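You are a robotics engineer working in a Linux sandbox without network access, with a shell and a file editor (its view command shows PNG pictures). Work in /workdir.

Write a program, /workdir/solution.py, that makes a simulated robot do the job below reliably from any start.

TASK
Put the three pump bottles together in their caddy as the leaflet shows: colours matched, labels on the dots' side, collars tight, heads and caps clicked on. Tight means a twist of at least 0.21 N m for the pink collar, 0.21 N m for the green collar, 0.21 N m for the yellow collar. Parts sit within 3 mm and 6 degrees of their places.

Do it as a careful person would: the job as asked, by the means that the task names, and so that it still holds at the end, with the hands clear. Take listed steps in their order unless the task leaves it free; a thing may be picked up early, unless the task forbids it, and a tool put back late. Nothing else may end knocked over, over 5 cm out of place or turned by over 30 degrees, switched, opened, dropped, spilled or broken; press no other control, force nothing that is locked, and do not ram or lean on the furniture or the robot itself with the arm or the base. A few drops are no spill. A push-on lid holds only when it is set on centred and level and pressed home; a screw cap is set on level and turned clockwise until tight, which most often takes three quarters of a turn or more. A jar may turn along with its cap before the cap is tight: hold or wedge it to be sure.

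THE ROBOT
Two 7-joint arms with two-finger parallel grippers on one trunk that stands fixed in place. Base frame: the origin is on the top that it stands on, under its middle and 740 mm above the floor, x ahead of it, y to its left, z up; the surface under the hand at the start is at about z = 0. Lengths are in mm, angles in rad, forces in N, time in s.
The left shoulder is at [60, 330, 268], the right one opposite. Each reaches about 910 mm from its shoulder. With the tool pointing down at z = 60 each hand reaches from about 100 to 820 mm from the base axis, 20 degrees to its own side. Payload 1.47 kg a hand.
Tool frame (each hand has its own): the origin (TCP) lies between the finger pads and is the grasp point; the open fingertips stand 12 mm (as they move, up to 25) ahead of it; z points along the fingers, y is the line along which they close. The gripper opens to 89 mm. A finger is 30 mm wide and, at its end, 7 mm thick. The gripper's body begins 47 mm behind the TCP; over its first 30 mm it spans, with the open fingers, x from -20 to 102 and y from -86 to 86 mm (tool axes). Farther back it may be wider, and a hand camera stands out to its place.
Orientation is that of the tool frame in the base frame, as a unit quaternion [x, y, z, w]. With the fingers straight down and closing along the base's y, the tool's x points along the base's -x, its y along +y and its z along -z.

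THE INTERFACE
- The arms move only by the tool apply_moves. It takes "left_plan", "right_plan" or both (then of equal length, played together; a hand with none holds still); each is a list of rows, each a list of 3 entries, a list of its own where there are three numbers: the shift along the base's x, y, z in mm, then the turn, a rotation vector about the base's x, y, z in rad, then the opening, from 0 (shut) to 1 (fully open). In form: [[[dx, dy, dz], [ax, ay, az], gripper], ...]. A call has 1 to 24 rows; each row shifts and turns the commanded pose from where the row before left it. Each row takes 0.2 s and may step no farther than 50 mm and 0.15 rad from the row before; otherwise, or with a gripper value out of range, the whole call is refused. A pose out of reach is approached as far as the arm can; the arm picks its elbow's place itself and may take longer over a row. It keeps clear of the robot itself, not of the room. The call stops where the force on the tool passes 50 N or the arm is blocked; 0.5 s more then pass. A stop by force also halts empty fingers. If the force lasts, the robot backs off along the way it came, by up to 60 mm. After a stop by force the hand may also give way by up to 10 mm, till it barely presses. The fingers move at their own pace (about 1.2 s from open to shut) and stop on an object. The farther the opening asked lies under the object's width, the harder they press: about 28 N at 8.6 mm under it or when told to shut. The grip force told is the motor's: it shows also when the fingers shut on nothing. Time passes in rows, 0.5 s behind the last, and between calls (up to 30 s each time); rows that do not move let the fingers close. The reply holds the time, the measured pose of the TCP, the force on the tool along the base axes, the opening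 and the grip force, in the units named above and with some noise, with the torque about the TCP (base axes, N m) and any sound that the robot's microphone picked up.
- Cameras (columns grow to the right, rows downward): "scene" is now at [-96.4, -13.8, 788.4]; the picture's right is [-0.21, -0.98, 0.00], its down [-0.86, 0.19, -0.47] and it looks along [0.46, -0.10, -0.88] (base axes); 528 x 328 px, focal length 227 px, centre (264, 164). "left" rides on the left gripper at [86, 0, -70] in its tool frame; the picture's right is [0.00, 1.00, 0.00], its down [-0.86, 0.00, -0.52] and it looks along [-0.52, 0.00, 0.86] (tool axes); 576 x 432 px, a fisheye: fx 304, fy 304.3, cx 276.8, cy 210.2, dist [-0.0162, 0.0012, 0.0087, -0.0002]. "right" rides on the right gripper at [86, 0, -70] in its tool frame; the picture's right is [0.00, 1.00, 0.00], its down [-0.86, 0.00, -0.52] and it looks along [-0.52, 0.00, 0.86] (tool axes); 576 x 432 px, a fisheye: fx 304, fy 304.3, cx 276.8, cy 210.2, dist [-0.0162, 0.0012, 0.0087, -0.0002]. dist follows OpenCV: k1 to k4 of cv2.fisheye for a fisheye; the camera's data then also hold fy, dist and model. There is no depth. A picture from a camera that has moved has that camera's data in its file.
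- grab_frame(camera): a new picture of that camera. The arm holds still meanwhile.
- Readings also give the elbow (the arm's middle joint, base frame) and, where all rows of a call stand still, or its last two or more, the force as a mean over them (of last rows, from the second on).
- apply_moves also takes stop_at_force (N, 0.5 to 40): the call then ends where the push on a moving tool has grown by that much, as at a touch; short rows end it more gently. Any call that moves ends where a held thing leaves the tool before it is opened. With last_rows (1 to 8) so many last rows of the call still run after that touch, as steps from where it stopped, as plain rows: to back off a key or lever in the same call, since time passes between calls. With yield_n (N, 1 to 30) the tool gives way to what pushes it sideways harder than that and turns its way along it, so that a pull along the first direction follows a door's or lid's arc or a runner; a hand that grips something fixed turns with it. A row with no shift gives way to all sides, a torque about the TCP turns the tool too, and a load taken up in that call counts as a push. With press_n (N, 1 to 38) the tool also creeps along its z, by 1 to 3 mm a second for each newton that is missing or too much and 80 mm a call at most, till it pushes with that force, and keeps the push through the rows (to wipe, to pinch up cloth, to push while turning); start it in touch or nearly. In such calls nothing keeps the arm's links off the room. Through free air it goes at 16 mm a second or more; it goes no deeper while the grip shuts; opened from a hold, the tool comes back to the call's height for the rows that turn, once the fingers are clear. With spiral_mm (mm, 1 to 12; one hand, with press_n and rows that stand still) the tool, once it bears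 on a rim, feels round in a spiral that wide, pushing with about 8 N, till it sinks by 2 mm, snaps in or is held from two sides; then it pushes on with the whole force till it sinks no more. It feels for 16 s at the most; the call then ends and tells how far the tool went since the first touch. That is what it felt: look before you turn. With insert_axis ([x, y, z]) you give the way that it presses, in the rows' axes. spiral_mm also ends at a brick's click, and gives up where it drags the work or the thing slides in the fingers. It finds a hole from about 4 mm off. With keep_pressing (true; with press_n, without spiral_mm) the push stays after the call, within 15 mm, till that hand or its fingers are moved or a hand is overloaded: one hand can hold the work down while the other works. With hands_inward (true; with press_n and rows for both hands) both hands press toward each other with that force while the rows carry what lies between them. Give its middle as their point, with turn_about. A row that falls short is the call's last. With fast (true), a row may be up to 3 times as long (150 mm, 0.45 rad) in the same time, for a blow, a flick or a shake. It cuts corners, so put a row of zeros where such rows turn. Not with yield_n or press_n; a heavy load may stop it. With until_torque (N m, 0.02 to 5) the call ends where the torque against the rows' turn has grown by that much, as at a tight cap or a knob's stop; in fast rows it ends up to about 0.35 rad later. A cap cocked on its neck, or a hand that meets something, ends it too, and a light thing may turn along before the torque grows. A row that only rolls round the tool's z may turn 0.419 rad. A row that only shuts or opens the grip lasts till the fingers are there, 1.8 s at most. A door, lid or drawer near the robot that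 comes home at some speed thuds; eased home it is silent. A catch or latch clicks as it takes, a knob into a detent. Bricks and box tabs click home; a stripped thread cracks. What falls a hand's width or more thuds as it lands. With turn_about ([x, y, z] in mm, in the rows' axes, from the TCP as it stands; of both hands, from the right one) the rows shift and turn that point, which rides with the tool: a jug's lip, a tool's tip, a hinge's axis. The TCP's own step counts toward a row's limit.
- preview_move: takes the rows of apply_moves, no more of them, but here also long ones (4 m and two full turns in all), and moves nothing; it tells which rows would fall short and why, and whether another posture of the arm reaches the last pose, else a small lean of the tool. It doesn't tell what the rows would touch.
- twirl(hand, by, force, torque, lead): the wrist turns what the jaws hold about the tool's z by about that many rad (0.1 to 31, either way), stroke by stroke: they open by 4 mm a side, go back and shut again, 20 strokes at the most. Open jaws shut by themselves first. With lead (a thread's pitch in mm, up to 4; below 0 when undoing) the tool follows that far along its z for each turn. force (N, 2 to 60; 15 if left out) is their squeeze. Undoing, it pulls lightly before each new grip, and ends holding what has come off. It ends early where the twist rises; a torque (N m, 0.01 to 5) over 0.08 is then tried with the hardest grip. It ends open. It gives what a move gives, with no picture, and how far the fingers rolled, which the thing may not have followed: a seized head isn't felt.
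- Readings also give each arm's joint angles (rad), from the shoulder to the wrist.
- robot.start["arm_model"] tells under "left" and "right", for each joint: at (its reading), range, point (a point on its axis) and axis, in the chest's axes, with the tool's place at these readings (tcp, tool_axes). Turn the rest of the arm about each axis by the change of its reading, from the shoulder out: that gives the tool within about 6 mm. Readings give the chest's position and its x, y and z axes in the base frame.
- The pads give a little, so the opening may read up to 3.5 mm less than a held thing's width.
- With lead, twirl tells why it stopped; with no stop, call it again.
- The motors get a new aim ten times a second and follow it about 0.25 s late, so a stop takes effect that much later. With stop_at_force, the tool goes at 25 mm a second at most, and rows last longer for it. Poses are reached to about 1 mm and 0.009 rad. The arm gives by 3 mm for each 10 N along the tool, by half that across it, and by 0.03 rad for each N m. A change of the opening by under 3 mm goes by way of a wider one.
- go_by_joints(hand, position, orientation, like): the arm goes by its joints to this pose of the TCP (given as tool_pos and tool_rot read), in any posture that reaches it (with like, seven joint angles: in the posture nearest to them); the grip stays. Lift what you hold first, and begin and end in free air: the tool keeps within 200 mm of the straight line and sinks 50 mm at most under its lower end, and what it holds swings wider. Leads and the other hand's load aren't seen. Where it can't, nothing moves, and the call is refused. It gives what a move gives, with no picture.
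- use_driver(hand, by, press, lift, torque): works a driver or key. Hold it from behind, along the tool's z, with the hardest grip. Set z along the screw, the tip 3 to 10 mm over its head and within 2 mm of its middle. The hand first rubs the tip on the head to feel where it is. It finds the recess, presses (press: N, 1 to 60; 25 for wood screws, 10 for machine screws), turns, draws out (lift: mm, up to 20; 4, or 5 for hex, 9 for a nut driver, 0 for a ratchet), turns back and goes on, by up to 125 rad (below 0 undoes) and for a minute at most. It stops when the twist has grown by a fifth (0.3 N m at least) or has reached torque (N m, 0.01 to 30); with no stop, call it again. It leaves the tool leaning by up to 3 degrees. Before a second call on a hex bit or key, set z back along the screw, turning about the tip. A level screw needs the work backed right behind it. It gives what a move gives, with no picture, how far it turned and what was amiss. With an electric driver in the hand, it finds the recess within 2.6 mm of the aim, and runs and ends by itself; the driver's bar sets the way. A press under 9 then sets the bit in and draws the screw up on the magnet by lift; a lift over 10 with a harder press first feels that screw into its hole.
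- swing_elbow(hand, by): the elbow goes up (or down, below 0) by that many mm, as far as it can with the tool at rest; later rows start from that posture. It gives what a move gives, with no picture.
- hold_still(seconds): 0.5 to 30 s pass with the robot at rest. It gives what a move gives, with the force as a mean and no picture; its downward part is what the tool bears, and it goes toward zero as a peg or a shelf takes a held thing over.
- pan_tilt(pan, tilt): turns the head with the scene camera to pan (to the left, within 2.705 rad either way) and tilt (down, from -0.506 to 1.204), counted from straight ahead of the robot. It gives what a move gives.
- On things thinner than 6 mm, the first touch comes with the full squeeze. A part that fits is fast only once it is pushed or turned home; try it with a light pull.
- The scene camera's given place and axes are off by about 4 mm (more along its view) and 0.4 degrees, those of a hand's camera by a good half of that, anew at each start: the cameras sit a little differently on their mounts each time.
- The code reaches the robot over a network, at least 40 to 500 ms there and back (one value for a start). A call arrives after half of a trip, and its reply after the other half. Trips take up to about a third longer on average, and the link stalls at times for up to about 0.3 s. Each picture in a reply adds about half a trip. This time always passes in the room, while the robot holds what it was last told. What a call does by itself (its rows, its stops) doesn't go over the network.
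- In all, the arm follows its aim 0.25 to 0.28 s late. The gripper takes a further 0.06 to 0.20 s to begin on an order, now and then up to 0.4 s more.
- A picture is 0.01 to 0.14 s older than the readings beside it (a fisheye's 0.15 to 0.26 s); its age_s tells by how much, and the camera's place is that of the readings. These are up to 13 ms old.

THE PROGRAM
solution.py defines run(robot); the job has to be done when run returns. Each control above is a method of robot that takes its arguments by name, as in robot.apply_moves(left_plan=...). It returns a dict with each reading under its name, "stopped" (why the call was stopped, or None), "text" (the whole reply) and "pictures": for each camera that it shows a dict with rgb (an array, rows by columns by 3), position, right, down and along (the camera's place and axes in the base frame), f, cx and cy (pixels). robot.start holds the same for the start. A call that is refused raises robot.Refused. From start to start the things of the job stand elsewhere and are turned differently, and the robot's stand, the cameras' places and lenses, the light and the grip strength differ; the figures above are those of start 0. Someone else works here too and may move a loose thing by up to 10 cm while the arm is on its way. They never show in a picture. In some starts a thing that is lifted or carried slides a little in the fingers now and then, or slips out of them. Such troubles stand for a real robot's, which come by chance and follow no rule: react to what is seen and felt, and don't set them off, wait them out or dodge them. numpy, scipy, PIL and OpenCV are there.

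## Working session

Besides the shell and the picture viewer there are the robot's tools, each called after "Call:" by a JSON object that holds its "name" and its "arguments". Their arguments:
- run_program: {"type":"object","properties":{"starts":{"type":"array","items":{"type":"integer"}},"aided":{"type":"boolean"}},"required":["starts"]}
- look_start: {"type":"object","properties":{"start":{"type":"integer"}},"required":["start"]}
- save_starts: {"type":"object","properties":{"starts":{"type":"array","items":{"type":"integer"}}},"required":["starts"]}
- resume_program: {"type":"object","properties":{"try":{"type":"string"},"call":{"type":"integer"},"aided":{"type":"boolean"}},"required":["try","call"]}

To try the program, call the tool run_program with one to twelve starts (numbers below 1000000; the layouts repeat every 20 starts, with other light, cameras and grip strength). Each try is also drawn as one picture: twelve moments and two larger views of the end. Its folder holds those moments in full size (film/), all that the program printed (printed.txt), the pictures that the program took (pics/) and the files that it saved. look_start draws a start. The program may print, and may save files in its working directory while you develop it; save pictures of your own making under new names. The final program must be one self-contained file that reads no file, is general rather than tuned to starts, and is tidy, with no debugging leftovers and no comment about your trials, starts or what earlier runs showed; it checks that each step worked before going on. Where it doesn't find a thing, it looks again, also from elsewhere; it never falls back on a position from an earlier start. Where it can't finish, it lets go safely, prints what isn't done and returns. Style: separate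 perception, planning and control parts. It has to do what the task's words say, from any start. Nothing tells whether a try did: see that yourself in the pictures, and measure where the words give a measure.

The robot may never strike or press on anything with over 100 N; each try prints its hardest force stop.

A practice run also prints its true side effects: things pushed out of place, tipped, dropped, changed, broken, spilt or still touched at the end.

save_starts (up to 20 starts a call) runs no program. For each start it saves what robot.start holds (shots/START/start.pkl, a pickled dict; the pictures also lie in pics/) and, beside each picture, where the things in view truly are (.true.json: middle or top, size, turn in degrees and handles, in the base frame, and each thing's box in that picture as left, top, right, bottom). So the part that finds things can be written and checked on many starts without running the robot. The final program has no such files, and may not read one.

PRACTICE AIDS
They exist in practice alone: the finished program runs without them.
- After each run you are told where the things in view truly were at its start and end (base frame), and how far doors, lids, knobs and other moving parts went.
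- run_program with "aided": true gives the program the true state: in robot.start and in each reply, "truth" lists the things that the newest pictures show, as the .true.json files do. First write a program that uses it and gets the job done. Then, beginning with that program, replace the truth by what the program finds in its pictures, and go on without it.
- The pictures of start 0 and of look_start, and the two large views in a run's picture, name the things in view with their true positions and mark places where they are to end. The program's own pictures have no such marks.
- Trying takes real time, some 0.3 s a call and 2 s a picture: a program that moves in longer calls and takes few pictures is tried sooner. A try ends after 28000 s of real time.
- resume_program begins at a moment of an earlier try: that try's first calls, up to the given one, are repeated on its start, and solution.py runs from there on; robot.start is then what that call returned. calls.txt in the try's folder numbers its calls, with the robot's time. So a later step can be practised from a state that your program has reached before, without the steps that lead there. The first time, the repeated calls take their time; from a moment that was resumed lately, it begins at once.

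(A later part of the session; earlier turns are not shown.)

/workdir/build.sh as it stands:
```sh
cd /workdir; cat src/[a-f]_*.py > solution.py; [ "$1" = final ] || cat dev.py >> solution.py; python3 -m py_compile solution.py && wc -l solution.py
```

Call:
{"name": "run_program", "arguments": {"starts": [212,213,214,215,216,217,218,219,220,221,222,223], "aided": false}}

```text
start 212: the program ran to its end; ended at 1553 s after 898 calls; force stops 0; side effects: none; picture: runs/027_start212/film.png
truly, at the start (base frame, mm): bottle caddy middle [387.0, -8.0, 20.0], turned -86.0 degrees; pink bottle middle [204.0, 432.0, 53.0], turned 33.0 degrees; pink pump middle [463.0, -360.0, 83.0], turned -90.0 degrees; green bottle middle [357.0, 208.0, 61.0], turned -69.0 degrees; green pump middle [463.0, -220.0, 83.0], turned -90.0 degrees; yellow bottle middle [425.0, 124.0, 51.0], turned 56.0 degrees; yellow pump middle [463.0, -290.0, 83.0], turned -90.0 degrees; pink collar middle [210.0, -422.0, 9.0], turned 13.0 degrees; pink pump head middle [414.0, -360.0, 16.0], turned -179.0 degrees; pink travel cap middle [377.0, 484.0, 32.0], turned 70.0 degrees; green collar middle [243.0, -96.0, 9.0], turned 81.0 degrees; green pump head middle [255.0, -211.0, 16.0], turned -132.0 degrees; green travel cap middle [267.0, 133.0, 32.0], turned -56.0 degrees; yellow collar middle [469.0, -39.0, 9.0], turned -61.0 degrees; yellow pump head middle [536.0, -287.0, 8.0], turned 115.0 degrees; yellow travel cap middle [219.0, 29.0, 32.0], turned -83.0 degrees
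truly, at the end (base frame, mm): bottle caddy middle [387.0, -8.0, 20.0], turned -86.0 degrees; pink bottle middle [383.0, 67.0, 63.0], turned -86.0 degrees; pink pump middle [382.0, 67.0, 82.0], turned -85.0 degrees; green bottle middle [388.0, -8.0, 63.0], turned -86.0 degrees; yellow bottle middle [392.0, -83.0, 63.0], turned -86.0 degrees; yellow pump middle [392.0, -83.0, 82.0], turned -98.0 degrees; pink collar middle [383.0, 67.0, 112.0], turned 7.0 degrees; pink pump head middle [379.0, 67.0, 144.0], turned -86.0 degrees; pink travel cap middle [383.0, 67.0, 126.0], turned 40.0 degrees; green collar middle [388.0, -8.0, 112.0], turned 60.0 degrees; green pump head middle [385.0, -8.0, 144.0], turned -86.0 degrees; green travel cap middle [388.0, -8.0, 126.0], turned -48.0 degrees; yellow collar middle [392.0, -83.0, 112.0], turned -66.0 degrees; yellow pump head middle [389.0, -84.0, 144.0], turned -85.0 degrees; yellow travel cap middle [392.0, -83.0, 126.0], turned -75.0 degrees; bottle leaflet middle [622.0, 0.0, 133.0], turned -88.0 degrees
All three bottles are put together.

start 213: the program ran to its end; ended at 1827 s after 1027 calls; force stops 0; side effects: none; picture: runs/027_start213/film.png
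truly, at the start (base frame, mm): bottle caddy middle [206.0, -54.0, 20.0], turned 20.0 degrees; pink bottle middle [419.0, 286.0, 61.0], turned 69.0 degrees; pink pump middle [356.0, -472.0, 83.0], turned -98.0 degrees; green bottle middle [358.0, 374.0, 23.0], turned -16.0 degrees; green pump middle [376.0, -333.0, 83.0], turned -98.0 degrees; yellow bottle middle [519.0, 218.0, 53.0], turned -118.0 degrees; yellow pump middle [366.0, -402.0, 83.0], turned -98.0 degrees; pink collar middle [280.0, -445.0, 17.0], turned 37.0 degrees; pink pump head middle [496.0, -428.0, 8.0], turned -151.0 degrees; pink travel cap middle [405.0, -44.0, 32.0], turned 129.0 degrees; green collar middle [220.0, -245.0, 14.0], turned 52.0 degrees; green pump head middle [266.0, -321.0, 16.0], turned -123.0 degrees; green travel cap middle [71.0, 136.0, 32.0], turned 151.0 degrees; yellow collar middle [322.0, -184.0, 9.0], turned -125.0 degrees; yellow pump head middle [368.0, -280.0, 16.0], turned -170.0 degrees; yellow travel cap middle [147.0, 144.0, 32.0], turned -11.0 degrees
truly, at the end (base frame, mm): bottle caddy middle [206.0, -54.0, 20.0], turned 20.0 degrees; pink bottle middle [135.0, -80.0, 63.0], turned 19.0 degrees; pink pump middle [136.0, -80.0, 82.0], turned -91.0 degrees; green bottle middle [207.0, -53.0, 63.0], turned 20.0 degrees; yellow bottle middle [277.0, -29.0, 63.0], turned 19.0 degrees; yellow pump middle [277.0, -28.0, 82.0], turned -106.0 degrees; pink collar middle [135.0, -80.0, 112.0], turned 33.0 degrees; pink pump head middle [137.0, -83.0, 144.0], turned 19.0 degrees; pink travel cap middle [135.0, -80.0, 126.0], turned 123.0 degrees; green collar middle [207.0, -53.0, 112.0], turned 23.0 degrees; green pump head middle [208.0, -57.0, 144.0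], turned 19.0 degrees; green travel cap middle [207.0, -53.0, 126.0], turned 147.0 degrees; yellow collar middle [277.0, -29.0, 112.0], turned -132.0 degrees; yellow pump head middle [278.0, -31.0, 144.0], turned 22.0 degrees; yellow travel cap middle [277.0, -29.0, 126.0], turned -23.0 degrees; bottle leaflet middle [572.0, -84.0, 133.0], turned -89.0 degrees
All three bottles are put together.

start 214: the program ran to its end; ended at 1691 s after 904 calls; force stops 0; side effects: none; picture: runs/027_start214/film.png
truly, at the start (base frame, mm): bottle caddy middle [221.0, -127.0, 20.0], turned -81.0 degrees; pink bottle middle [309.0, 376.0, 53.0], turned 45.0 degrees; pink pump middle [463.0, -460.0, 83.0], turned -90.0 degrees; green bottle middle [448.0, 184.0, 61.0], turned -133.0 degrees; green pump middle [463.0, -320.0, 83.0], turned -90.0 degrees; yellow bottle middle [148.0, 154.0, 23.0], turned 86.0 degrees; yellow pump middle [463.0, -390.0, 83.0], turned -90.0 degrees; pink collar middle [102.0, -472.0, 9.0], turned -35.0 degrees; pink pump head middle [459.0, -94.0, 8.0], turned -34.0 degrees; pink travel cap middle [413.0, 113.0, 40.0], turned 25.0 degrees; green collar middle [405.0, -382.0, 17.0], turned 81.0 degrees; green pump head middle [346.0, -75.0, 8.0], turned 111.0 degrees; green travel cap middle [364.0, 217.0, 40.0], turned -176.0 degrees; yellow collar middle [299.0, -489.0, 17.0], turned -115.0 degrees; yellow pump head middle [531.0, -324.0, 8.0], turned 83.0 degrees; yellow travel cap middle [348.0, -165.0, 32.0], turned 151.0 degrees
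truly, at the end (base frame, mm): bottle caddy middle [221.0, -127.0, 20.0], turned -81.0 degrees; pink bottle middle [210.0, -53.0, 63.0], turned -81.0 degrees; pink pump middle [211.0, -53.0, 82.0], turned -89.0 degrees; green bottle middle [221.0, -128.0, 63.0], turned -81.0 degrees; green pump middle [221.0, -127.0, 82.0], turned -83.0 degrees; yellow bottle middle [232.0, -201.0, 63.0], turned -82.0 degrees; pink collar middle [210.0, -53.0, 112.0], turned 11.0 degrees; pink pump head middle [208.0, -54.0, 144.0], turned -81.0 degrees; pink travel cap middle [210.0, -53.0, 126.0], turned -1.0 degrees; green collar middle [221.0, -128.0, 112.0], turned 66.0 degrees; green pump head middle [218.0, -127.0, 144.0], turned -83.0 degrees; green travel cap middle [221.0, -128.0, 126.0], turned 147.0 degrees; yellow collar middle [232.0, -201.0, 112.0], turned -116.0 degrees; yellow pump head middle [229.0, -201.0, 144.0], turned -81.0 degrees; yellow travel cap middle [232.0, -201.0, 126.0], turned 148.0 degrees; pump board middle [375.0, -390.0, 58.0], turned -90.0 degrees
All three bottles are put together.

start 215: the program ran to its end; ended at 1686 s after 884 calls; force stops 0; side effects: none; picture: runs/027_start215/film.png
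truly, at the start (base frame, mm): bottle caddy middle [395.0, 0.0, 20.0], turned -90.0 degrees; pink bottle middle [128.0, 426.0, 53.0], turned -38.0 degrees; pink pump middle [463.0, -360.0, 83.0], turned -90.0 degrees; green bottle middle [641.0, 333.0, 53.0], turned -74.0 degrees; green pump middle [463.0, -220.0, 83.0], turned -90.0 degrees; yellow bottle middle [488.0, 320.0, 61.0], turned 162.0 degrees; yellow pump middle [463.0, -290.0, 83.0], turned -90.0 degrees; pink collar middle [183.0, -349.0, 9.0], turned 71.0 degrees; pink pump head middle [208.0, -62.0, 8.0], turned 161.0 degrees; pink travel cap middle [217.0, 121.0, 32.0], turned -92.0 degrees; green collar middle [423.0, -445.0, 9.0], turned -82.0 degrees; green pump head middle [385.0, -187.0, 16.0], turned -101.0 degrees; green travel cap middle [473.0, 120.0, 32.0], turned 104.0 degrees; yellow collar middle [291.0, -49.0, 9.0], turned -139.0 degrees; yellow pump head middle [222.0, -130.0, 8.0], turned 138.0 degrees; yellow travel cap middle [299.0, 114.0, 32.0], turned 19.0 degrees
truly, at the end (base frame, mm): bottle caddy middle [395.0, 0.0, 20.0], turned -90.0 degrees; pink bottle middle [395.0, 75.0, 63.0], turned -90.0 degrees; pink pump middle [394.0, 76.0, 82.0], turned -81.0 degrees; green bottle middle [395.0, 0.0, 63.0], turned -89.0 degrees; green pump middle [394.0, 0.0, 82.0], turned -95.0 degrees; yellow bottle middle [394.0, -75.0, 63.0], turned -90.0 degrees; pink collar middle [395.0, 75.0, 112.0], turned 149.0 degrees; pink pump head middle [391.0, 76.0, 144.0], turned -90.0 degrees; pink travel cap middle [395.0, 75.0, 126.0], turned -67.0 degrees; green collar middle [395.0, 0.0, 112.0], turned -88.0 degrees; green pump head middle [391.0, 0.0, 144.0], turned -90.0 degrees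; green travel cap middle [395.0, 0.0, 126.0], turned 76.0 degrees; yellow collar middle [394.0, -75.0, 112.0], turned -172.0 degrees; yellow pump head middle [391.0, -75.0, 144.0], turned -91.0 degrees; yellow travel cap middle [394.0, -75.0, 126.0], turned 19.0 degrees; bottle leaflet middle [622.0, 13.0, 133.0], turned -91.0 degrees
All three bottles are put together.

start 216: the program ran to its end; ended at 1846 s after 900 calls; force stops 0; side effects: none; picture: runs/027_start216/film.png
truly, at the start (base frame, mm): bottle caddy middle [352.0, -143.0, 20.0], turned -23.0 degrees; pink bottle middle [592.0, 234.0, 53.0], turned -103.0 degrees; pink pump middle [463.0, -460.0, 83.0], turned -90.0 degrees; green bottle middle [193.0, 154.0, 53.0], turned 103.0 degrees; green pump middle [463.0, -320.0, 83.0], turned -90.0 degrees; yellow bottle middle [287.0, 259.0, 61.0], turned -3.0 degrees; yellow pump middle [463.0, -390.0, 83.0], turned -90.0 degrees; pink collar middle [399.0, -368.0, 17.0], turned -143.0 degrees; pink pump head middle [575.0, -417.0, 8.0], turned -90.0 degrees; pink travel cap middle [175.0, -45.0, 32.0], turned -157.0 degrees; green collar middle [605.0, -494.0, 9.0], turned -89.0 degrees; green pump head middle [140.0, -144.0, 8.0], turned 36.0 degrees; green travel cap middle [435.0, 131.0, 40.0], turned -103.0 degrees; yellow collar middle [170.0, -210.0, 9.0], turned 81.0 degrees; yellow pump head middle [223.0, -346.0, 8.0], turned 44.0 degrees; yellow travel cap middle [290.0, 159.0, 40.0], turned 0.0 degrees
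truly, at the end (base frame, mm): bottle caddy middle [353.0, -143.0, 20.0], turned -23.0 degrees; pink bottle middle [284.0, -114.0, 63.0], turned -22.0 degrees; pink pump middle [284.0, -115.0, 82.0], turned -94.0 degrees; green bottle middle [353.0, -144.0, 63.0], turned -23.0 degrees; green pump middle [353.0, -144.0, 82.0], turned -68.0 degrees; yellow bottle middle [422.0, -172.0, 63.0], turned -22.0 degrees; yellow pump middle [422.0, -172.0, 82.0], turned -87.0 degrees; pink collar middle [284.0, -114.0, 112.0], turned -162.0 degrees; pink pump head middle [283.0, -118.0, 144.0], turned -23.0 degrees; pink travel cap middle [284.0, -114.0, 126.0], turned -163.0 degrees; green collar middle [353.0, -144.0, 112.0], turned -116.0 degrees; green pump head middle [351.0, -146.0, 144.0], turned -22.0 degrees; green travel cap middle [353.0, -144.0, 126.0], turned -110.0 degrees; yellow collar middle [422.0, -172.0, 112.0], turned 77.0 degrees; yellow pump head middle [421.0, -175.0, 144.0], turned -24.0 degrees; yellow travel cap middle [422.0, -172.0, 126.0], turned -6.0 degrees
All three bottles are put together.

start 217: the program ran to its end; ended at 1692 s after 948 calls; force stops 0; side effects: none; picture: runs/027_start217/film.png
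truly, at the start (base frame, mm): bottle caddy middle [323.0, -61.0, 20.0], turned -139.0 degrees; pink bottle middle [484.0, 337.0, 53.0], turned 109.0 degrees; pink pump middle [413.0, -410.0, 83.0], turned -90.0 degrees; green bottle middle [352.0, 450.0, 23.0], turned 89.0 degrees; green pump middle [413.0, -270.0, 83.0], turned -90.0 degrees; yellow bottle middle [316.0, 54.0, 23.0], turned 79.0 degrees; yellow pump middle [413.0, -340.0, 83.0], turned -90.0 degrees; pink collar middle [242.0, -257.0, 17.0], turned 53.0 degrees; pink pump head middle [136.0, -249.0, 8.0], turned -157.0 degrees; pink travel cap middle [99.0, 23.0, 32.0], turned 125.0 degrees; green collar middle [276.0, -543.0, 9.0], turned -173.0 degrees; green pump head middle [568.0, -368.0, 8.0], turned 179.0 degrees; green travel cap middle [242.0, 83.0, 32.0], turned 7.0 degrees; yellow collar middle [317.0, -343.0, 17.0], turned -71.0 degrees; yellow pump head middle [312.0, -271.0, 16.0], turned -144.0 degrees; yellow travel cap middle [561.0, 216.0, 32.0], turned 127.0 degrees
truly, at the end (base frame, mm): bottle caddy middle [323.0, -61.0, 20.0], turned -140.0 degrees; pink bottle middle [379.0, -12.0, 63.0], turned -140.0 degrees; pink pump middle [379.0, -12.0, 82.0], turned -96.0 degrees; green bottle middle [323.0, -60.0, 63.0], turned -139.0 degrees; green pump middle [323.0, -60.0, 82.0], turned -90.0 degrees; yellow bottle middle [266.0, -109.0, 63.0], turned -140.0 degrees; yellow pump middle [266.0, -109.0, 82.0], turned -55.0 degrees; pink collar middle [379.0, -12.0, 112.0], turned 36.0 degrees; pink pump head middle [377.0, -10.0, 144.0], turned -138.0 degrees; pink travel cap middle [379.0, -12.0, 126.0], turned 111.0 degrees; green collar middle [323.0, -60.0, 112.0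], turned 167.0 degrees; green pump head middle [321.0, -57.0, 144.0], turned -139.0 degrees; green travel cap middle [323.0, -60.0, 126.0], turned 18.0 degrees; yellow collar middle [266.0, -109.0, 112.0], turned -93.0 degrees; yellow pump head middle [264.0, -107.0, 146.0], turned -139.0 degrees; yellow travel cap middle [266.0, -109.0, 126.0], turned 140.0 degrees
All three bottles are put together.

start 218: the program ran to its end; ended at 1481 s after 752 calls; force stops 0; side effects: none; picture: runs/027_start218/film.png
truly, at the start (base frame, mm): bottle caddy middle [171.0, -87.0, 20.0], turned 86.0 degrees; pink bottle middle [600.0, 230.0, 53.0], turned 80.0 degrees; pink pump middle [463.0, -460.0, 83.0], turned -90.0 degrees; green bottle middle [294.0, -41.0, 53.0], turned 172.0 degrees; green pump middle [463.0, -320.0, 83.0], turned -90.0 degrees; yellow bottle middle [201.0, 196.0, 53.0], turned -36.0 degrees; yellow pump middle [463.0, -390.0, 83.0], turned -90.0 degrees; pink collar middle [346.0, -421.0, 17.0], turned -22.0 degrees; pink pump head middle [333.0, -103.0, 8.0], turned -163.0 degrees; pink travel cap middle [494.0, 356.0, 32.0], turned 112.0 degrees; green collar middle [275.0, -545.0, 9.0], turned -84.0 degrees; green pump head middle [417.0, -585.0, 8.0], turned -25.0 degrees; green travel cap middle [278.0, 261.0, 40.0], turned 144.0 degrees; yellow collar middle [417.0, -176.0, 9.0], turned -52.0 degrees; yellow pump head middle [397.0, -364.0, 16.0], turned 47.0 degrees; yellow travel cap middle [425.0, 187.0, 40.0], turned -21.0 degrees
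truly, at the end (base frame, mm): bottle caddy middle [171.0, -87.0, 20.0], turned 86.0 degrees; pink bottle middle [165.0, -163.0, 63.0], turned 85.0 degrees; pink pump middle [165.0, -163.0, 82.0], turned -91.0 degrees; green bottle middle [172.0, -88.0, 63.0], turned 86.0 degrees; green pump middle [172.0, -87.0, 82.0], turned -94.0 degrees; yellow bottle middle [177.0, -12.0, 63.0], turned 86.0 degrees; yellow pump middle [178.0, -12.0, 82.0], turned -99.0 degrees; pink collar middle [165.0, -163.0, 112.0], turned -33.0 degrees; pink pump head middle [168.0, -163.0, 144.0], turned 85.0 degrees; pink travel cap middle [165.0, -163.0, 126.0], turned 37.0 degrees; green collar middle [172.0, -88.0, 112.0], turned -103.0 degrees; green pump head middle [175.0, -87.0, 144.0], turned 88.0 degrees; green travel cap middle [172.0, -88.0, 126.0], turned 124.0 degrees; yellow collar middle [177.0, -12.0, 112.0], turned -66.0 degrees; yellow pump head middle [181.0, -12.0, 144.0], turned 84.0 degrees; yellow travel cap middle [177.0, -12.0, 126.0], turned -29.0 degrees
All three bottles are put together.

start 219: the program ran to its end; ended at 1737 s after 949 calls; force stops 0; side effects: none; picture: runs/027_start219/film.png
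truly, at the start (base frame, mm): bottle caddy middle [367.0, -158.0, 20.0], turned 167.0 degrees; pink bottle middle [537.0, 209.0, 53.0], turned 42.0 degrees; pink pump middle [463.0, -560.0, 83.0], turned -90.0 degrees; green bottle middle [227.0, 244.0, 53.0], turned 143.0 degrees; green pump middle [463.0, -420.0, 83.0], turned -90.0 degrees; yellow bottle middle [200.0, 89.0, 53.0], turned 24.0 degrees; yellow pump middle [463.0, -490.0, 83.0], turned -90.0 degrees; pink collar middle [404.0, -281.0, 9.0], turned 66.0 degrees; pink pump head middle [306.0, -285.0, 8.0], turned -2.0 degrees; pink travel cap middle [569.0, 86.0, 32.0], turned 155.0 degrees; green collar middle [415.0, -414.0, 17.0], turned -47.0 degrees; green pump head middle [102.0, -449.0, 8.0], turned -28.0 degrees; green travel cap middle [249.0, -52.0, 32.0], turned -29.0 degrees; yellow collar middle [334.0, -358.0, 15.0], turned 11.0 degrees; yellow pump head middle [363.0, -644.0, 8.0], turned 77.0 degrees; yellow travel cap middle [292.0, 137.0, 40.0], turned -46.0 degrees
truly, at the end (base frame, mm): bottle caddy middle [367.0, -159.0, 20.0], turned 166.0 degrees; pink bottle middle [439.0, -177.0, 63.0], turned 167.0 degrees; pink pump middle [440.0, -178.0, 82.0], turned -93.0 degrees; green bottle middle [366.0, -159.0, 63.0], turned 166.0 degrees; yellow bottle middle [294.0, -141.0, 63.0], turned 164.0 degrees; yellow pump middle [293.0, -140.0, 82.0], turned -99.0 degrees; pink collar middle [439.0, -177.0, 112.0], turned 69.0 degrees; pink travel cap middle [439.0, -177.0, 126.0], turned 165.0 degrees; green collar middle [366.0, -159.0, 112.0], turned -105.0 degrees; green travel cap middle [366.0, -159.0, 126.0], turned -21.0 degrees; yellow collar middle [294.0, -141.0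, 112.0], turned 7.0 degrees; yellow pump head middle [294.0, -137.0, 144.0], turned 166.0 degrees; yellow travel cap middle [294.0, -141.0, 126.0], turned -30.0 degrees; pump board middle [375.0, -490.0, 58.0], turned -90.0 degrees; bottle leaflet middle [612.0, -185.0, 133.0], turned -89.0 degrees; bottle board middle [375.0, 90.0, 4.0], turned -90.0 degrees
All three bottles are put together.

start 220: the program ran to its end; ended at 1521 s after 895 calls; force stops 0; side effects: none; picture: runs/027_start220/film.png
truly, at the start (base frame, mm): bottle caddy middle [344.0, -35.0, 20.0], turned -179.0 degrees; pink bottle middle [353.0, 59.0, 61.0], turned -163.0 degrees; pink pump middle [448.0, -461.0, 83.0], turned -90.0 degrees; green bottle middle [605.0, 148.0, 53.0], turned 63.0 degrees; green pump middle [449.0, -321.0, 83.0], turned -90.0 degrees; yellow bottle middle [390.0, 182.0, 61.0], turned -113.0 degrees; yellow pump middle [448.0, -391.0, 83.0], turned -90.0 degrees; pink collar middle [422.0, -208.0, 9.0], turned -14.0 degrees; pink pump head middle [568.0, -396.0, 8.0], turned -151.0 degrees; pink travel cap middle [192.0, 303.0, 32.0], turned -38.0 degrees; green collar middle [436.0, -268.0, 17.0], turned 33.0 degrees; green pump head middle [152.0, -468.0, 8.0], turned -163.0 degrees; green travel cap middle [528.0, 141.0, 32.0], turned -129.0 degrees; yellow collar middle [325.0, -123.0, 9.0], turned 24.0 degrees; yellow pump head middle [330.0, -202.0, 8.0], turned 178.0 degrees; yellow travel cap middle [412.0, 374.0, 32.0], turned 88.0 degrees
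truly, at the end (base frame, mm): bottle caddy middle [344.0, -35.0, 20.0], turned -179.0 degrees; pink bottle middle [419.0, -33.0, 63.0], turned -178.0 degrees; pink pump middle [419.0, -32.0, 82.0], turned -78.0 degrees; green bottle middle [344.0, -35.0, 63.0], turned -179.0 degrees; green pump middle [344.0, -35.0, 82.0], turned -94.0 degrees; yellow bottle middle [269.0, -36.0, 63.0], turned -178.0 degrees; yellow pump middle [269.0, -36.0, 82.0], turned -82.0 degrees; pink collar middle [419.0, -33.0, 112.0], turned -23.0 degrees; pink pump head middle [419.0, -29.0, 144.0], turned -176.0 degrees; pink travel cap middle [419.0, -33.0, 126.0], turned -40.0 degrees; green collar middle [344.0, -35.0, 112.0], turned 35.0 degrees; green pump head middle [344.0, -32.0, 144.0], turned -179.0 degrees; green travel cap middle [344.0, -35.0, 126.0], turned -126.0 degrees; yellow collar middle [269.0, -36.0, 112.0], turned 17.0 degrees; yellow pump head middle [269.0, -33.0, 144.0], turned -179.0 degrees; yellow travel cap middle [269.0, -36.0, 126.0], turned 91.0 degrees
All three bottles are put together.

start 221: the program ran to its end; ended at 1728 s after 972 calls; force stops 0; side effects: none; picture: runs/027_start221/film.png
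truly, at the start (base frame, mm): bottle caddy middle [395.0, 0.0, 20.0], turned -90.0 degrees; pink bottle middle [410.0, 166.0, 61.0], turned 162.0 degrees; pink pump middle [463.0, -360.0, 83.0], turned -90.0 degrees; green bottle middle [583.0, 348.0, 53.0], turned 5.0 degrees; green pump middle [463.0, -220.0, 83.0], turned -90.0 degrees; yellow bottle middle [262.0, 448.0, 53.0], turned -180.0 degrees; yellow pump middle [463.0, -290.0, 83.0], turned -90.0 degrees; pink collar middle [252.0, 16.0, 9.0], turned -23.0 degrees; pink pump head middle [338.0, -331.0, 16.0], turned -174.0 degrees; pink travel cap middle [253.0, -53.0, 32.0], turned 155.0 degrees; green collar middle [180.0, -366.0, 9.0], turned 179.0 degrees; green pump head middle [464.0, -13.0, 8.0], turned -58.0 degrees; green travel cap middle [122.0, 122.0, 32.0], turned 36.0 degrees; yellow collar middle [260.0, -296.0, 17.0], turned -101.0 degrees; yellow pump head middle [367.0, -287.0, 16.0], turned -118.0 degrees; yellow travel cap middle [194.0, 317.0, 19.0], turned 88.0 degrees
truly, at the end (base frame, mm): bottle caddy middle [395.0, 0.0, 20.0], turned -90.0 degrees; pink bottle middle [395.0, 75.0, 63.0], turned -90.0 degrees; pink pump middle [395.0, 75.0, 82.0], turned -91.0 degrees; green bottle middle [395.0, 0.0, 63.0], turned -90.0 degrees; yellow bottle middle [395.0, -75.0, 63.0], turned -88.0 degrees; yellow pump middle [394.0, -75.0, 82.0], turned -91.0 degrees; pink collar middle [395.0, 75.0, 112.0], turned -25.0 degrees; pink pump head middle [392.0, 75.0, 144.0], turned -90.0 degrees; pink travel cap middle [395.0, 75.0, 126.0], turned 159.0 degrees; green collar middle [395.0, 0.0, 112.0], turned 162.0 degrees; green travel cap middle [395.0, 0.0, 126.0], turned 46.0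 degrees; yellow collar middle [395.0, -75.0, 112.0], turned -119.0 degrees; yellow pump head middle [391.0, -75.0, 144.0], turned -92.0 degrees; yellow travel cap middle [395.0, -75.0, 126.0], turned 97.0 degrees; bottle leaflet middle [618.0, 16.0, 133.0], turned -88.0 degrees; pump board middle [376.0, -290.0, 58.0], turned -90.0 degrees
All three bottles are put together.

start 222: the program ran to its end; ended at 1745 s after 919 calls; force stops 0; side effects: none; picture: runs/027_start222/film.png
truly, at the start (base frame, mm): bottle caddy middle [305.0, 10.0, 20.0], turned -101.0 degrees; pink bottle middle [328.0, 178.0, 61.0], turned 59.0 degrees; pink pump middle [340.0, -362.0, 83.0], turned -91.0 degrees; green bottle middle [209.0, 308.0, 61.0], turned 110.0 degrees; green pump middle [344.0, -222.0, 83.0], turned -91.0 degrees; yellow bottle middle [69.0, 157.0, 53.0], turned -167.0 degrees; yellow pump middle [342.0, -292.0, 83.0], turned -91.0 degrees; pink collar middle [456.0, -357.0, 9.0], turned 120.0 degrees; pink pump head middle [247.0, -368.0, 16.0], turned -25.0 degrees; pink travel cap middle [292.0, 486.0, 32.0], turned 177.0 degrees; green collar middle [130.0, -33.0, 9.0], turned -174.0 degrees; green pump head middle [188.0, 23.0, 8.0], turned 108.0 degrees; green travel cap middle [173.0, 118.0, 32.0], turned -6.0 degrees; yellow collar middle [387.0, -462.0, 9.0], turned 53.0 degrees; yellow pump head middle [216.0, -232.0, 16.0], turned -15.0 degrees; yellow travel cap middle [442.0, 383.0, 19.0], turned -84.0 degrees
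truly, at the end (base frame, mm): bottle caddy middle [300.0, 10.0, 20.0], turned -105.0 degrees; pink bottle middle [320.0, 83.0, 63.0], turned -105.0 degrees; pink pump middle [320.0, 83.0, 82.0], turned -86.0 degrees; green bottle middle [301.0, 10.0, 63.0], turned -105.0 degrees; green pump middle [300.0, 10.0, 82.0], turned -87.0 degrees; yellow bottle middle [282.0, -62.0, 63.0], turned -104.0 degrees; yellow pump middle [282.0, -62.0, 82.0], turned -90.0 degrees; pink collar middle [320.0, 83.0, 112.0], turned 95.0 degrees; pink pump head middle [317.0, 84.0, 144.0], turned -105.0 degrees; pink travel cap middle [320.0, 83.0, 126.0], turned -151.0 degrees; green collar middle [301.0, 10.0, 112.0], turned 169.0 degrees; green pump head middle [297.0, 11.0, 144.0], turned -106.0 degrees; green travel cap middle [301.0, 10.0, 126.0], turned 1.0 degrees; yellow collar middle [282.0, -62.0, 112.0], turned 28.0 degrees; yellow pump head middle [279.0, -62.0, 144.0], turned -104.0 degrees; yellow travel cap middle [282.0, -62.0, 126.0], turned -70.0 degrees
All three bottles are put together.

start 223: the program ran to its end; ended at 1694 s after 966 calls; force stops 0; side effects: none; picture: runs/027_start223/film.png
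truly, at the start (base frame, mm): bottle caddy middle [317.0, -128.0, 20.0], turned 42.0 degrees; pink bottle middle [317.0, 199.0, 61.0], turned -22.0 degrees; pink pump middle [397.0, -513.0, 83.0], turned -83.0 degrees; green bottle middle [337.0, 358.0, 53.0], turned -162.0 degrees; green pump middle [380.0, -374.0, 83.0], turned -83.0 degrees; yellow bottle middle [385.0, 65.0, 61.0], turned -33.0 degrees; yellow pump middle [389.0, -443.0, 83.0], turned -83.0 degrees; pink collar middle [293.0, -510.0, 17.0], turned -152.0 degrees; pink pump head middle [175.0, -369.0, 16.0], turned -90.0 degrees; pink travel cap middle [92.0, 9.0, 32.0], turned 16.0 degrees; green collar middle [282.0, -354.0, 17.0], turned 27.0 degrees; green pump head middle [165.0, -496.0, 7.0], turned -69.0 degrees; green travel cap middle [335.0, 297.0, 36.0], turned 91.0 degrees; yellow collar middle [311.0, -287.0, 9.0], turned 103.0 degrees; yellow pump head middle [164.0, -221.0, 8.0], turned -118.0 degrees; yellow travel cap middle [301.0, 84.0, 40.0], turned -168.0 degrees
truly, at the end (base frame, mm): bottle caddy middle [317.0, -128.0, 20.0], turned 42.0 degrees; pink bottle middle [261.0, -179.0, 63.0], turned 42.0 degrees; pink pump middle [261.0, -179.0, 82.0], turned -88.0 degrees; green bottle middle [317.0, -128.0, 63.0], turned 40.0 degrees; green pump middle [318.0, -128.0, 82.0], turned -90.0 degrees; yellow bottle middle [373.0, -78.0, 63.0], turned 43.0 degrees; yellow pump middle [373.0, -79.0, 82.0], turned -79.0 degrees; pink collar middle [261.0, -179.0, 112.0], turned 171.0 degrees; pink pump head middle [263.0, -181.0, 144.0], turned 41.0 degrees; pink travel cap middle [261.0, -179.0, 126.0], turned -4.0 degrees; green collar middle [317.0, -128.0, 112.0],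 turned -7.0 degrees; green pump head middle [320.0, -130.0, 144.0], turned 42.0 degrees; green travel cap middle [317.0, -128.0, 126.0], turned 82.0 degrees; yellow collar middle [373.0, -78.0, 112.0], turned 69.0 degrees; yellow pump head middle [375.0, -81.0, 144.0], turned 41.0 degrees; yellow travel cap middle [373.0, -78.0, 126.0], turned -161.0 degrees
All three bottles are put together.
```

```bash
cd /workdir; ls runs/027_start217; ls runs/027_start217/film; cat runs/027_start217/printed.txt; head -5 runs/027_start217/calls.txt; tail -5 runs/027_start217/calls.txt; ls runs/027_start217/pics | tail -5; ls runs/027_start217/pics | wc -l; grep -c . runs/027_start217/calls.txt; grep -i "snap\|heard" runs/027_start217/calls.txt | head
```

```text
calls.txt
film
film.png
pics
printed.txt
solution.py
00_0s.png
01_35s.png
02_105s.png
03_152s.png
04_270s.png
05_384s.png
06_605s.png
07_833s.png
08_1027s.png
09_1235s.png
10_1523s.png
11_1692s.png
All three bottles are put together.
1 1.8 s go_by_joints
2 3.7 s go_by_joints
3 5.0 s go_by_joints
4 5.8 s apply_moves
5 6.0 s grab_frame
944 1686.8 s apply_moves
945 1687.8 s apply_moves
946 1688.7 s apply_moves
947 1688.8 s grab_frame
948 1691.5 s apply_moves
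983_left.png
986_left.json
986_left.png
989_left.json
989_left.png
396
948
```

View /workdir/runs/027_start217/film.png

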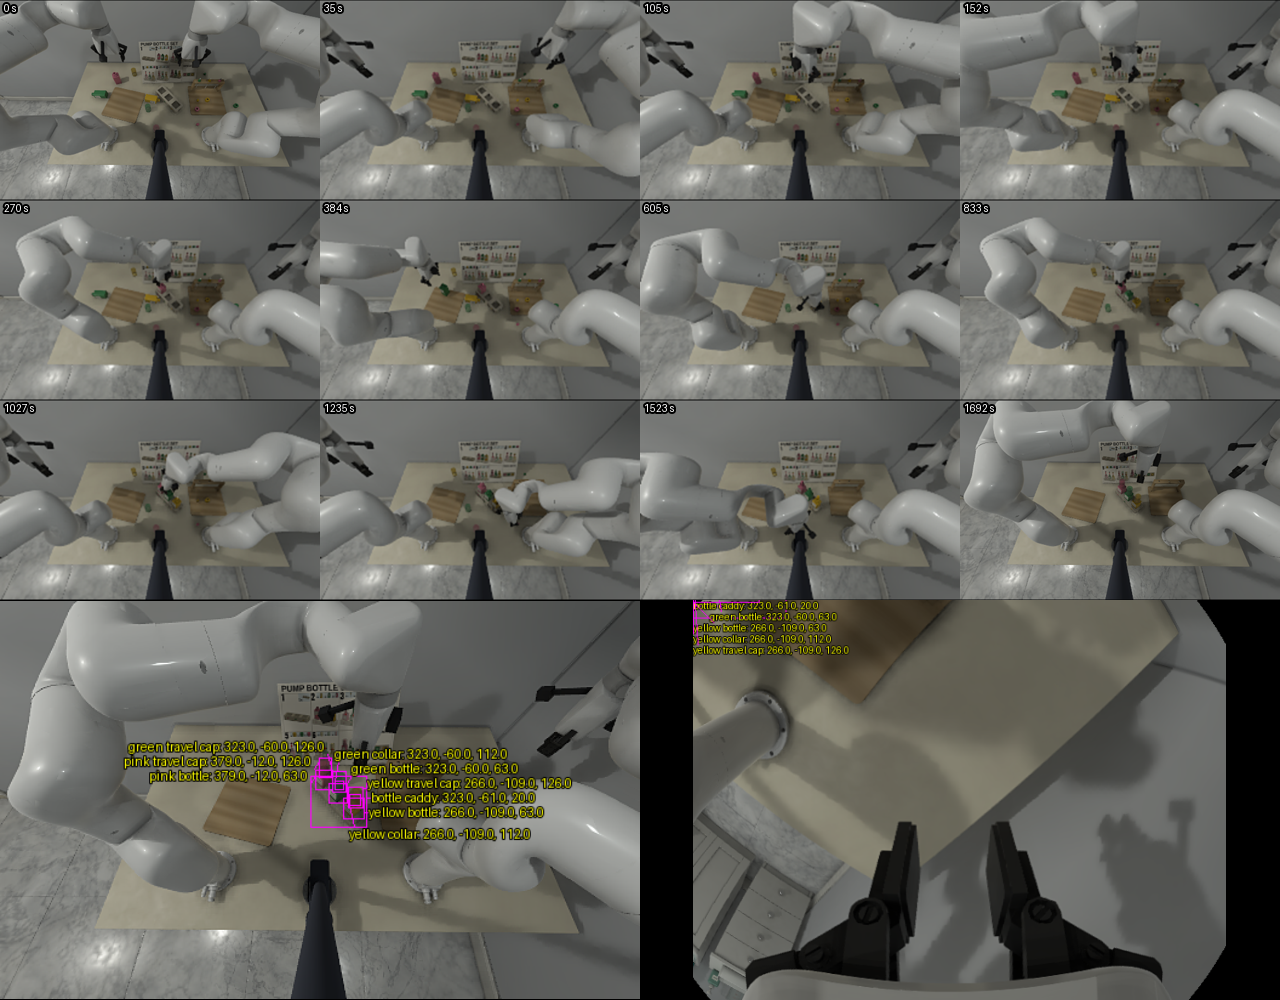

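```bash
cd /workdir; cp solution.py final_026.py; sh build.sh; awk '{print $1, $2, $4}' runs/027_start217/calls.txt | awk '$2>1200 && $2<1480' | awk '{printf "%s:%s:%s ", $1,$2,substr($3,1,2)}'; grep -n "snap" runs/026_start16*/calls.log | cut -c1-330 | head -8
```

```text
2782 solution.py
610:1211.2:tw 611:1212.0:ap 612:1213.1:ap 613:1213.9:ap 614:1214.0:gr 615:1217.4:ap 616:1218.2:ap 617:1218.3:gr 618:1219.8:ap 619:1220.6:ap 620:1220.7:gr 621:1231.4:ap 622:1234.5:ap 623:1235.3:ap 624:1235.4:gr 625:1237.9:ap 626:1238.9:ap 627:1240.3:ap 628:1241.1:ap 629:1246.9:ap 630:1250.4:ap 631:1251.3:ap 632:1251.4:gr 633:1252.3:ap 634:1254.4:ap 635:1255.7:ap 636:1256.9:ap 637:1258.0:ap 638:1262.0:ap 639:1263.3:go 640:1265.2:ap 641:1266.0:ap 642:1266.1:gr 643:1267.5:ap 644:1268.4:ap 645:1268.5:gr 646:1272.8:ap 647:1276.5:go 648:1278.4:ap 649:1281.8:ap 650:1282.6:ap 651:1282.7:gr 652:1284.0:ap 653:1286.2:ap 654:1287.2:ap 655:1288.6:ap 656:1289.5:ap 657:1290.3:ap 658:1290.4:gr 659:1294.6:ap 660:1295.4:ap 661:1295.5:gr 662:1297.1:ap 663:1297.9:ap 664:1298.0:gr 665:1299.4:ap 666:1300.2:ap 667:1300.3:gr 668:1301.3:ap 669:1302.8:ap 670:1303.8:ap 671:1306.2:ap 672:1309.0:ap 673:1310.4:ap 674:1311.3:ap 675:1312.5:ap 676:1313.5:ap 677:1314.3:ap 678:1314.4:gr 679:1315.8:ap 680:1316.7:ap 681:1316.8:gr 682:1318.2:ap 683:1321.0:go 684:1322.6:ap 685:1324.2:ap 686:1324.3:gr 687:1325.6:ap 688:1326.4:ap 689:1326.5:gr 690:1333.0:ap 691:1336.1:ap 692:1336.9:ap 693:1337.0:gr 694:1338.3:ap 695:1340.6:ap 696:1341.6:ap 697:1342.8:ap 698:1343.8:ap 699:1344.6:ap 700:1344.7:gr 701:1349.5:ap 702:1350.3:ap 703:1350.5:gr 704:1352.0:ap 705:1352.8:ap 706:1352.9:gr 707:1354.3:ap 708:1355.1:ap 709:1355.2:gr 710:1356.2:ap 711:1357.7:ap 712:1358.7:ap 713:1360.6:ap 714:1363.2:ap 715:1364.4:ap 716:1365.2:ap 717:1366.9:ap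 718:1367.9:ap 719:1368.7:ap 720:1368.8:gr 721:1371.4:ap 722:1372.6:go 723:1373.8:ap 724:1374.6:ap 725:1374.8:gr 726:1376.5:ap 727:1378.2:go 728:1380.0:ap 729:1380.8:ap 730:1380.9:gr 731:1382.2:ap 732:1383.0:ap 733:1383.2:gr 734:1389.0:ap 735:1393.3:go 736:1395.3:ap 737:1397.4:ap 738:1398.2:ap 739:1398.3:gr 740:1402.1:ap 741:1407.7:go 742:1409.3:ap 743:1410.1:ap 744:1410.2:gr 745:1412.5:ap 746:1414.1:ap 747:1414.2:gr 748:1415.9:ap 749:1420.1:go 750:1421.9:ap 751:1422.8:ap 752:1422.9:gr 753:1424.2:ap 754:1425.0:ap 755:1425.1:gr 756:1431.3:ap 757:1433.3:ap 758:1434.1:ap 759:1434.2:gr 760:1436.7:ap 761:1437.8:ap 762:1439.0:ap 763:1439.8:ap 764:1445.3:ap 765:1448.7:ap 766:1449.5:ap 767:1449.7:gr 768:1450.6:ap 769:1452.6:ap 770:1454.3:ap 771:1455.5:ap 772:1456.5:ap 773:1460.1:ap 774:1463.0:go 775:1465.9:go 776:1467.6:go 777:1469.2:go 778:1471.0:ap 779:1471.9:ap 780:1472.0:gr 781:1473.3:ap 782:1474.1:ap 783:1474.2:gr 784:1476.8:ap runs/026_start161/calls.log:641:801 1669.2 apply r 11x[ -1.2  -0.4 -10.8] {'stop_at_force': 12.0} [396.5, 76.5, 164.9] y-3.14 t0.00 F [-2.0, -3.1, 11.1] M [-0.06, 0.0, 0.03] w 17.0 {'heard': 'snap'}  held [-3.4  0.5 20.9] 0
runs/026_start161/calls.log:683:852 1750.2 apply l 7x[-0.7 -0.1 -6.6] {'stop_at_force': 12.0} [397.5, 0.2, 164.5] y-3.15 t0.01 F [-2.5, 0.5, 12.1] M [0.02, 0.09, -0.01] w 16.7 {'heard': 'snap'}  held [-3.3  0.1 20.5] 0
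runs/026_start161/calls.log:723:901 1822.8 apply r 10x[ 0.3 -0.3 -9.9] {'stop_at_force': 12.0} [395.1, -73.3, 165.2] y0.00 t0.00 F [-0.7, -0.6, 7.3] M [-0.02, 0.01, -0.02] w 16.7 {'heard': 'snap'}  held [ 3.1  0.2 21.2] 0
runs/026_start161/calls.log:765:953 1904.0 apply r 7x[-0.  -1.2 -6.1] {'stop_at_force': 15.0} [396.5, 78.1, 155.4] y-1.59 t0.02 F [-3.8, -3.6, 18.5] M [-0.1, 0.27, -0.02] w 38.7 {'heard': 'snap'}  held [-0.6 -0.4 29.4] 1
runs/026_start161/calls.log:808:1004 1990.8 apply l 7x[ 1.   0.1 -6.6] {'stop_at_force': 15.0} [396.7, -1.2, 155.7] y-0.39 t0.00 F [-1.9, -0.5, 9.3] M [0.08, 0.1, 0.01] w 39.2 {'heard': 'snap'}  held [ 0.8 -0.2 29.7] 0
runs/026_start161/calls.log:983:1220 2371.7 apply l 7x[ 0.5  1.3 -6.3] {'stop_at_force': 15.0} [397.2, -75.3, 156.0] y-2.94 t0.02 F [-0.4, 1.7, 11.0] M [-0.02, 0.02, 0.01] w 38.8 {'heard': 'snap'}  held [-0.6 -0.4 30. ] 1
runs/026_start164/calls.log:645:820 1476.3 apply r 11x[  0.3  -0.2 -10.6] {'stop_at_force': 12.0} [402.3, 34.1, 164.0] y-1.00 t0.00 F [-0.1, -2.1, 9.2] M [-0.08, -0.03, -0.02] w 16.6 {'heard': 'snap'}  held [ 2.9 -0.9 20. ] 0
runs/026_start164/calls.log:707:895 1598.5 apply l 11x[  0.9  -0.2 -10.1] {'stop_at_force': 12.0} [351.5, -21.7, 165.8] y-0.50 t0.02 F [-0.8, 0.7, 8.1] M [0.08, 0.1, 0.01] w 16.5 {'heard': 'snap'}  held [ 2.7  0.3 21.8] 1
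```

Call:
{"name": "run_program", "arguments": {"starts": [217], "aided": true}}

```text
start 217: the program ran to its end; ended at 1902 s after 1071 calls; force stops 0; side effects: none; picture: runs/028_start217/film.png
truly, at the start (base frame, mm): bottle caddy middle [323.0, -61.0, 20.0], turned -139.0 degrees; pink bottle middle [484.0, 337.0, 53.0], turned 109.0 degrees; pink pump middle [413.0, -410.0, 83.0], turned -90.0 degrees; green bottle middle [352.0, 450.0, 23.0], turned 89.0 degrees; green pump middle [413.0, -270.0, 83.0], turned -90.0 degrees; yellow bottle middle [316.0, 54.0, 23.0], turned 79.0 degrees; yellow pump middle [413.0, -340.0, 83.0], turned -90.0 degrees; pink collar middle [242.0, -257.0, 17.0], turned 53.0 degrees; pink pump head middle [136.0, -249.0, 8.0], turned -157.0 degrees; pink travel cap middle [99.0, 23.0, 32.0], turned 125.0 degrees; green collar middle [276.0, -543.0, 9.0], turned -173.0 degrees; green pump head middle [568.0, -368.0, 8.0], turned 179.0 degrees; green travel cap middle [242.0, 83.0, 32.0], turned 7.0 degrees; yellow collar middle [317.0, -343.0, 17.0], turned -71.0 degrees; yellow pump head middle [312.0, -271.0, 16.0], turned -144.0 degrees; yellow travel cap middle [561.0, 216.0, 32.0], turned 127.0 degrees
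truly, at the end (base frame, mm): bottle caddy middle [323.0, -61.0, 20.0], turned -140.0 degrees; pink bottle middle [380.0, -12.0, 63.0], turned -140.0 degrees; pink pump middle [379.0, -12.0, 82.0], turned -99.0 degrees; green bottle middle [323.0, -60.0, 63.0], turned -140.0 degrees; green pump middle [323.0, -59.0, 82.0], turned -87.0 degrees; yellow bottle middle [266.0, -109.0, 63.0], turned -140.0 degrees; yellow pump middle [267.0, -109.0, 82.0], turned -94.0 degrees; pink collar middle [380.0, -12.0, 112.0], turned 35.0 degrees; pink pump head middle [377.0, -9.0, 144.0], turned -140.0 degrees; pink travel cap middle [380.0, -12.0, 126.0], turned 113.0 degrees; green collar middle [323.0, -60.0, 112.0], turned 172.0 degrees; green pump head middle [321.0, -57.0, 144.0], turned -140.0 degrees; green travel cap middle [323.0, -60.0, 126.0], turned 9.0 degrees; yellow collar middle [266.0, -109.0, 112.0], turned -96.0 degrees; yellow pump head middle [265.0, -106.0, 144.0], turned -139.0 degrees; yellow travel cap middle [266.0, -109.0, 126.0], turned 107.0 degrees
All three bottles are put together.
```

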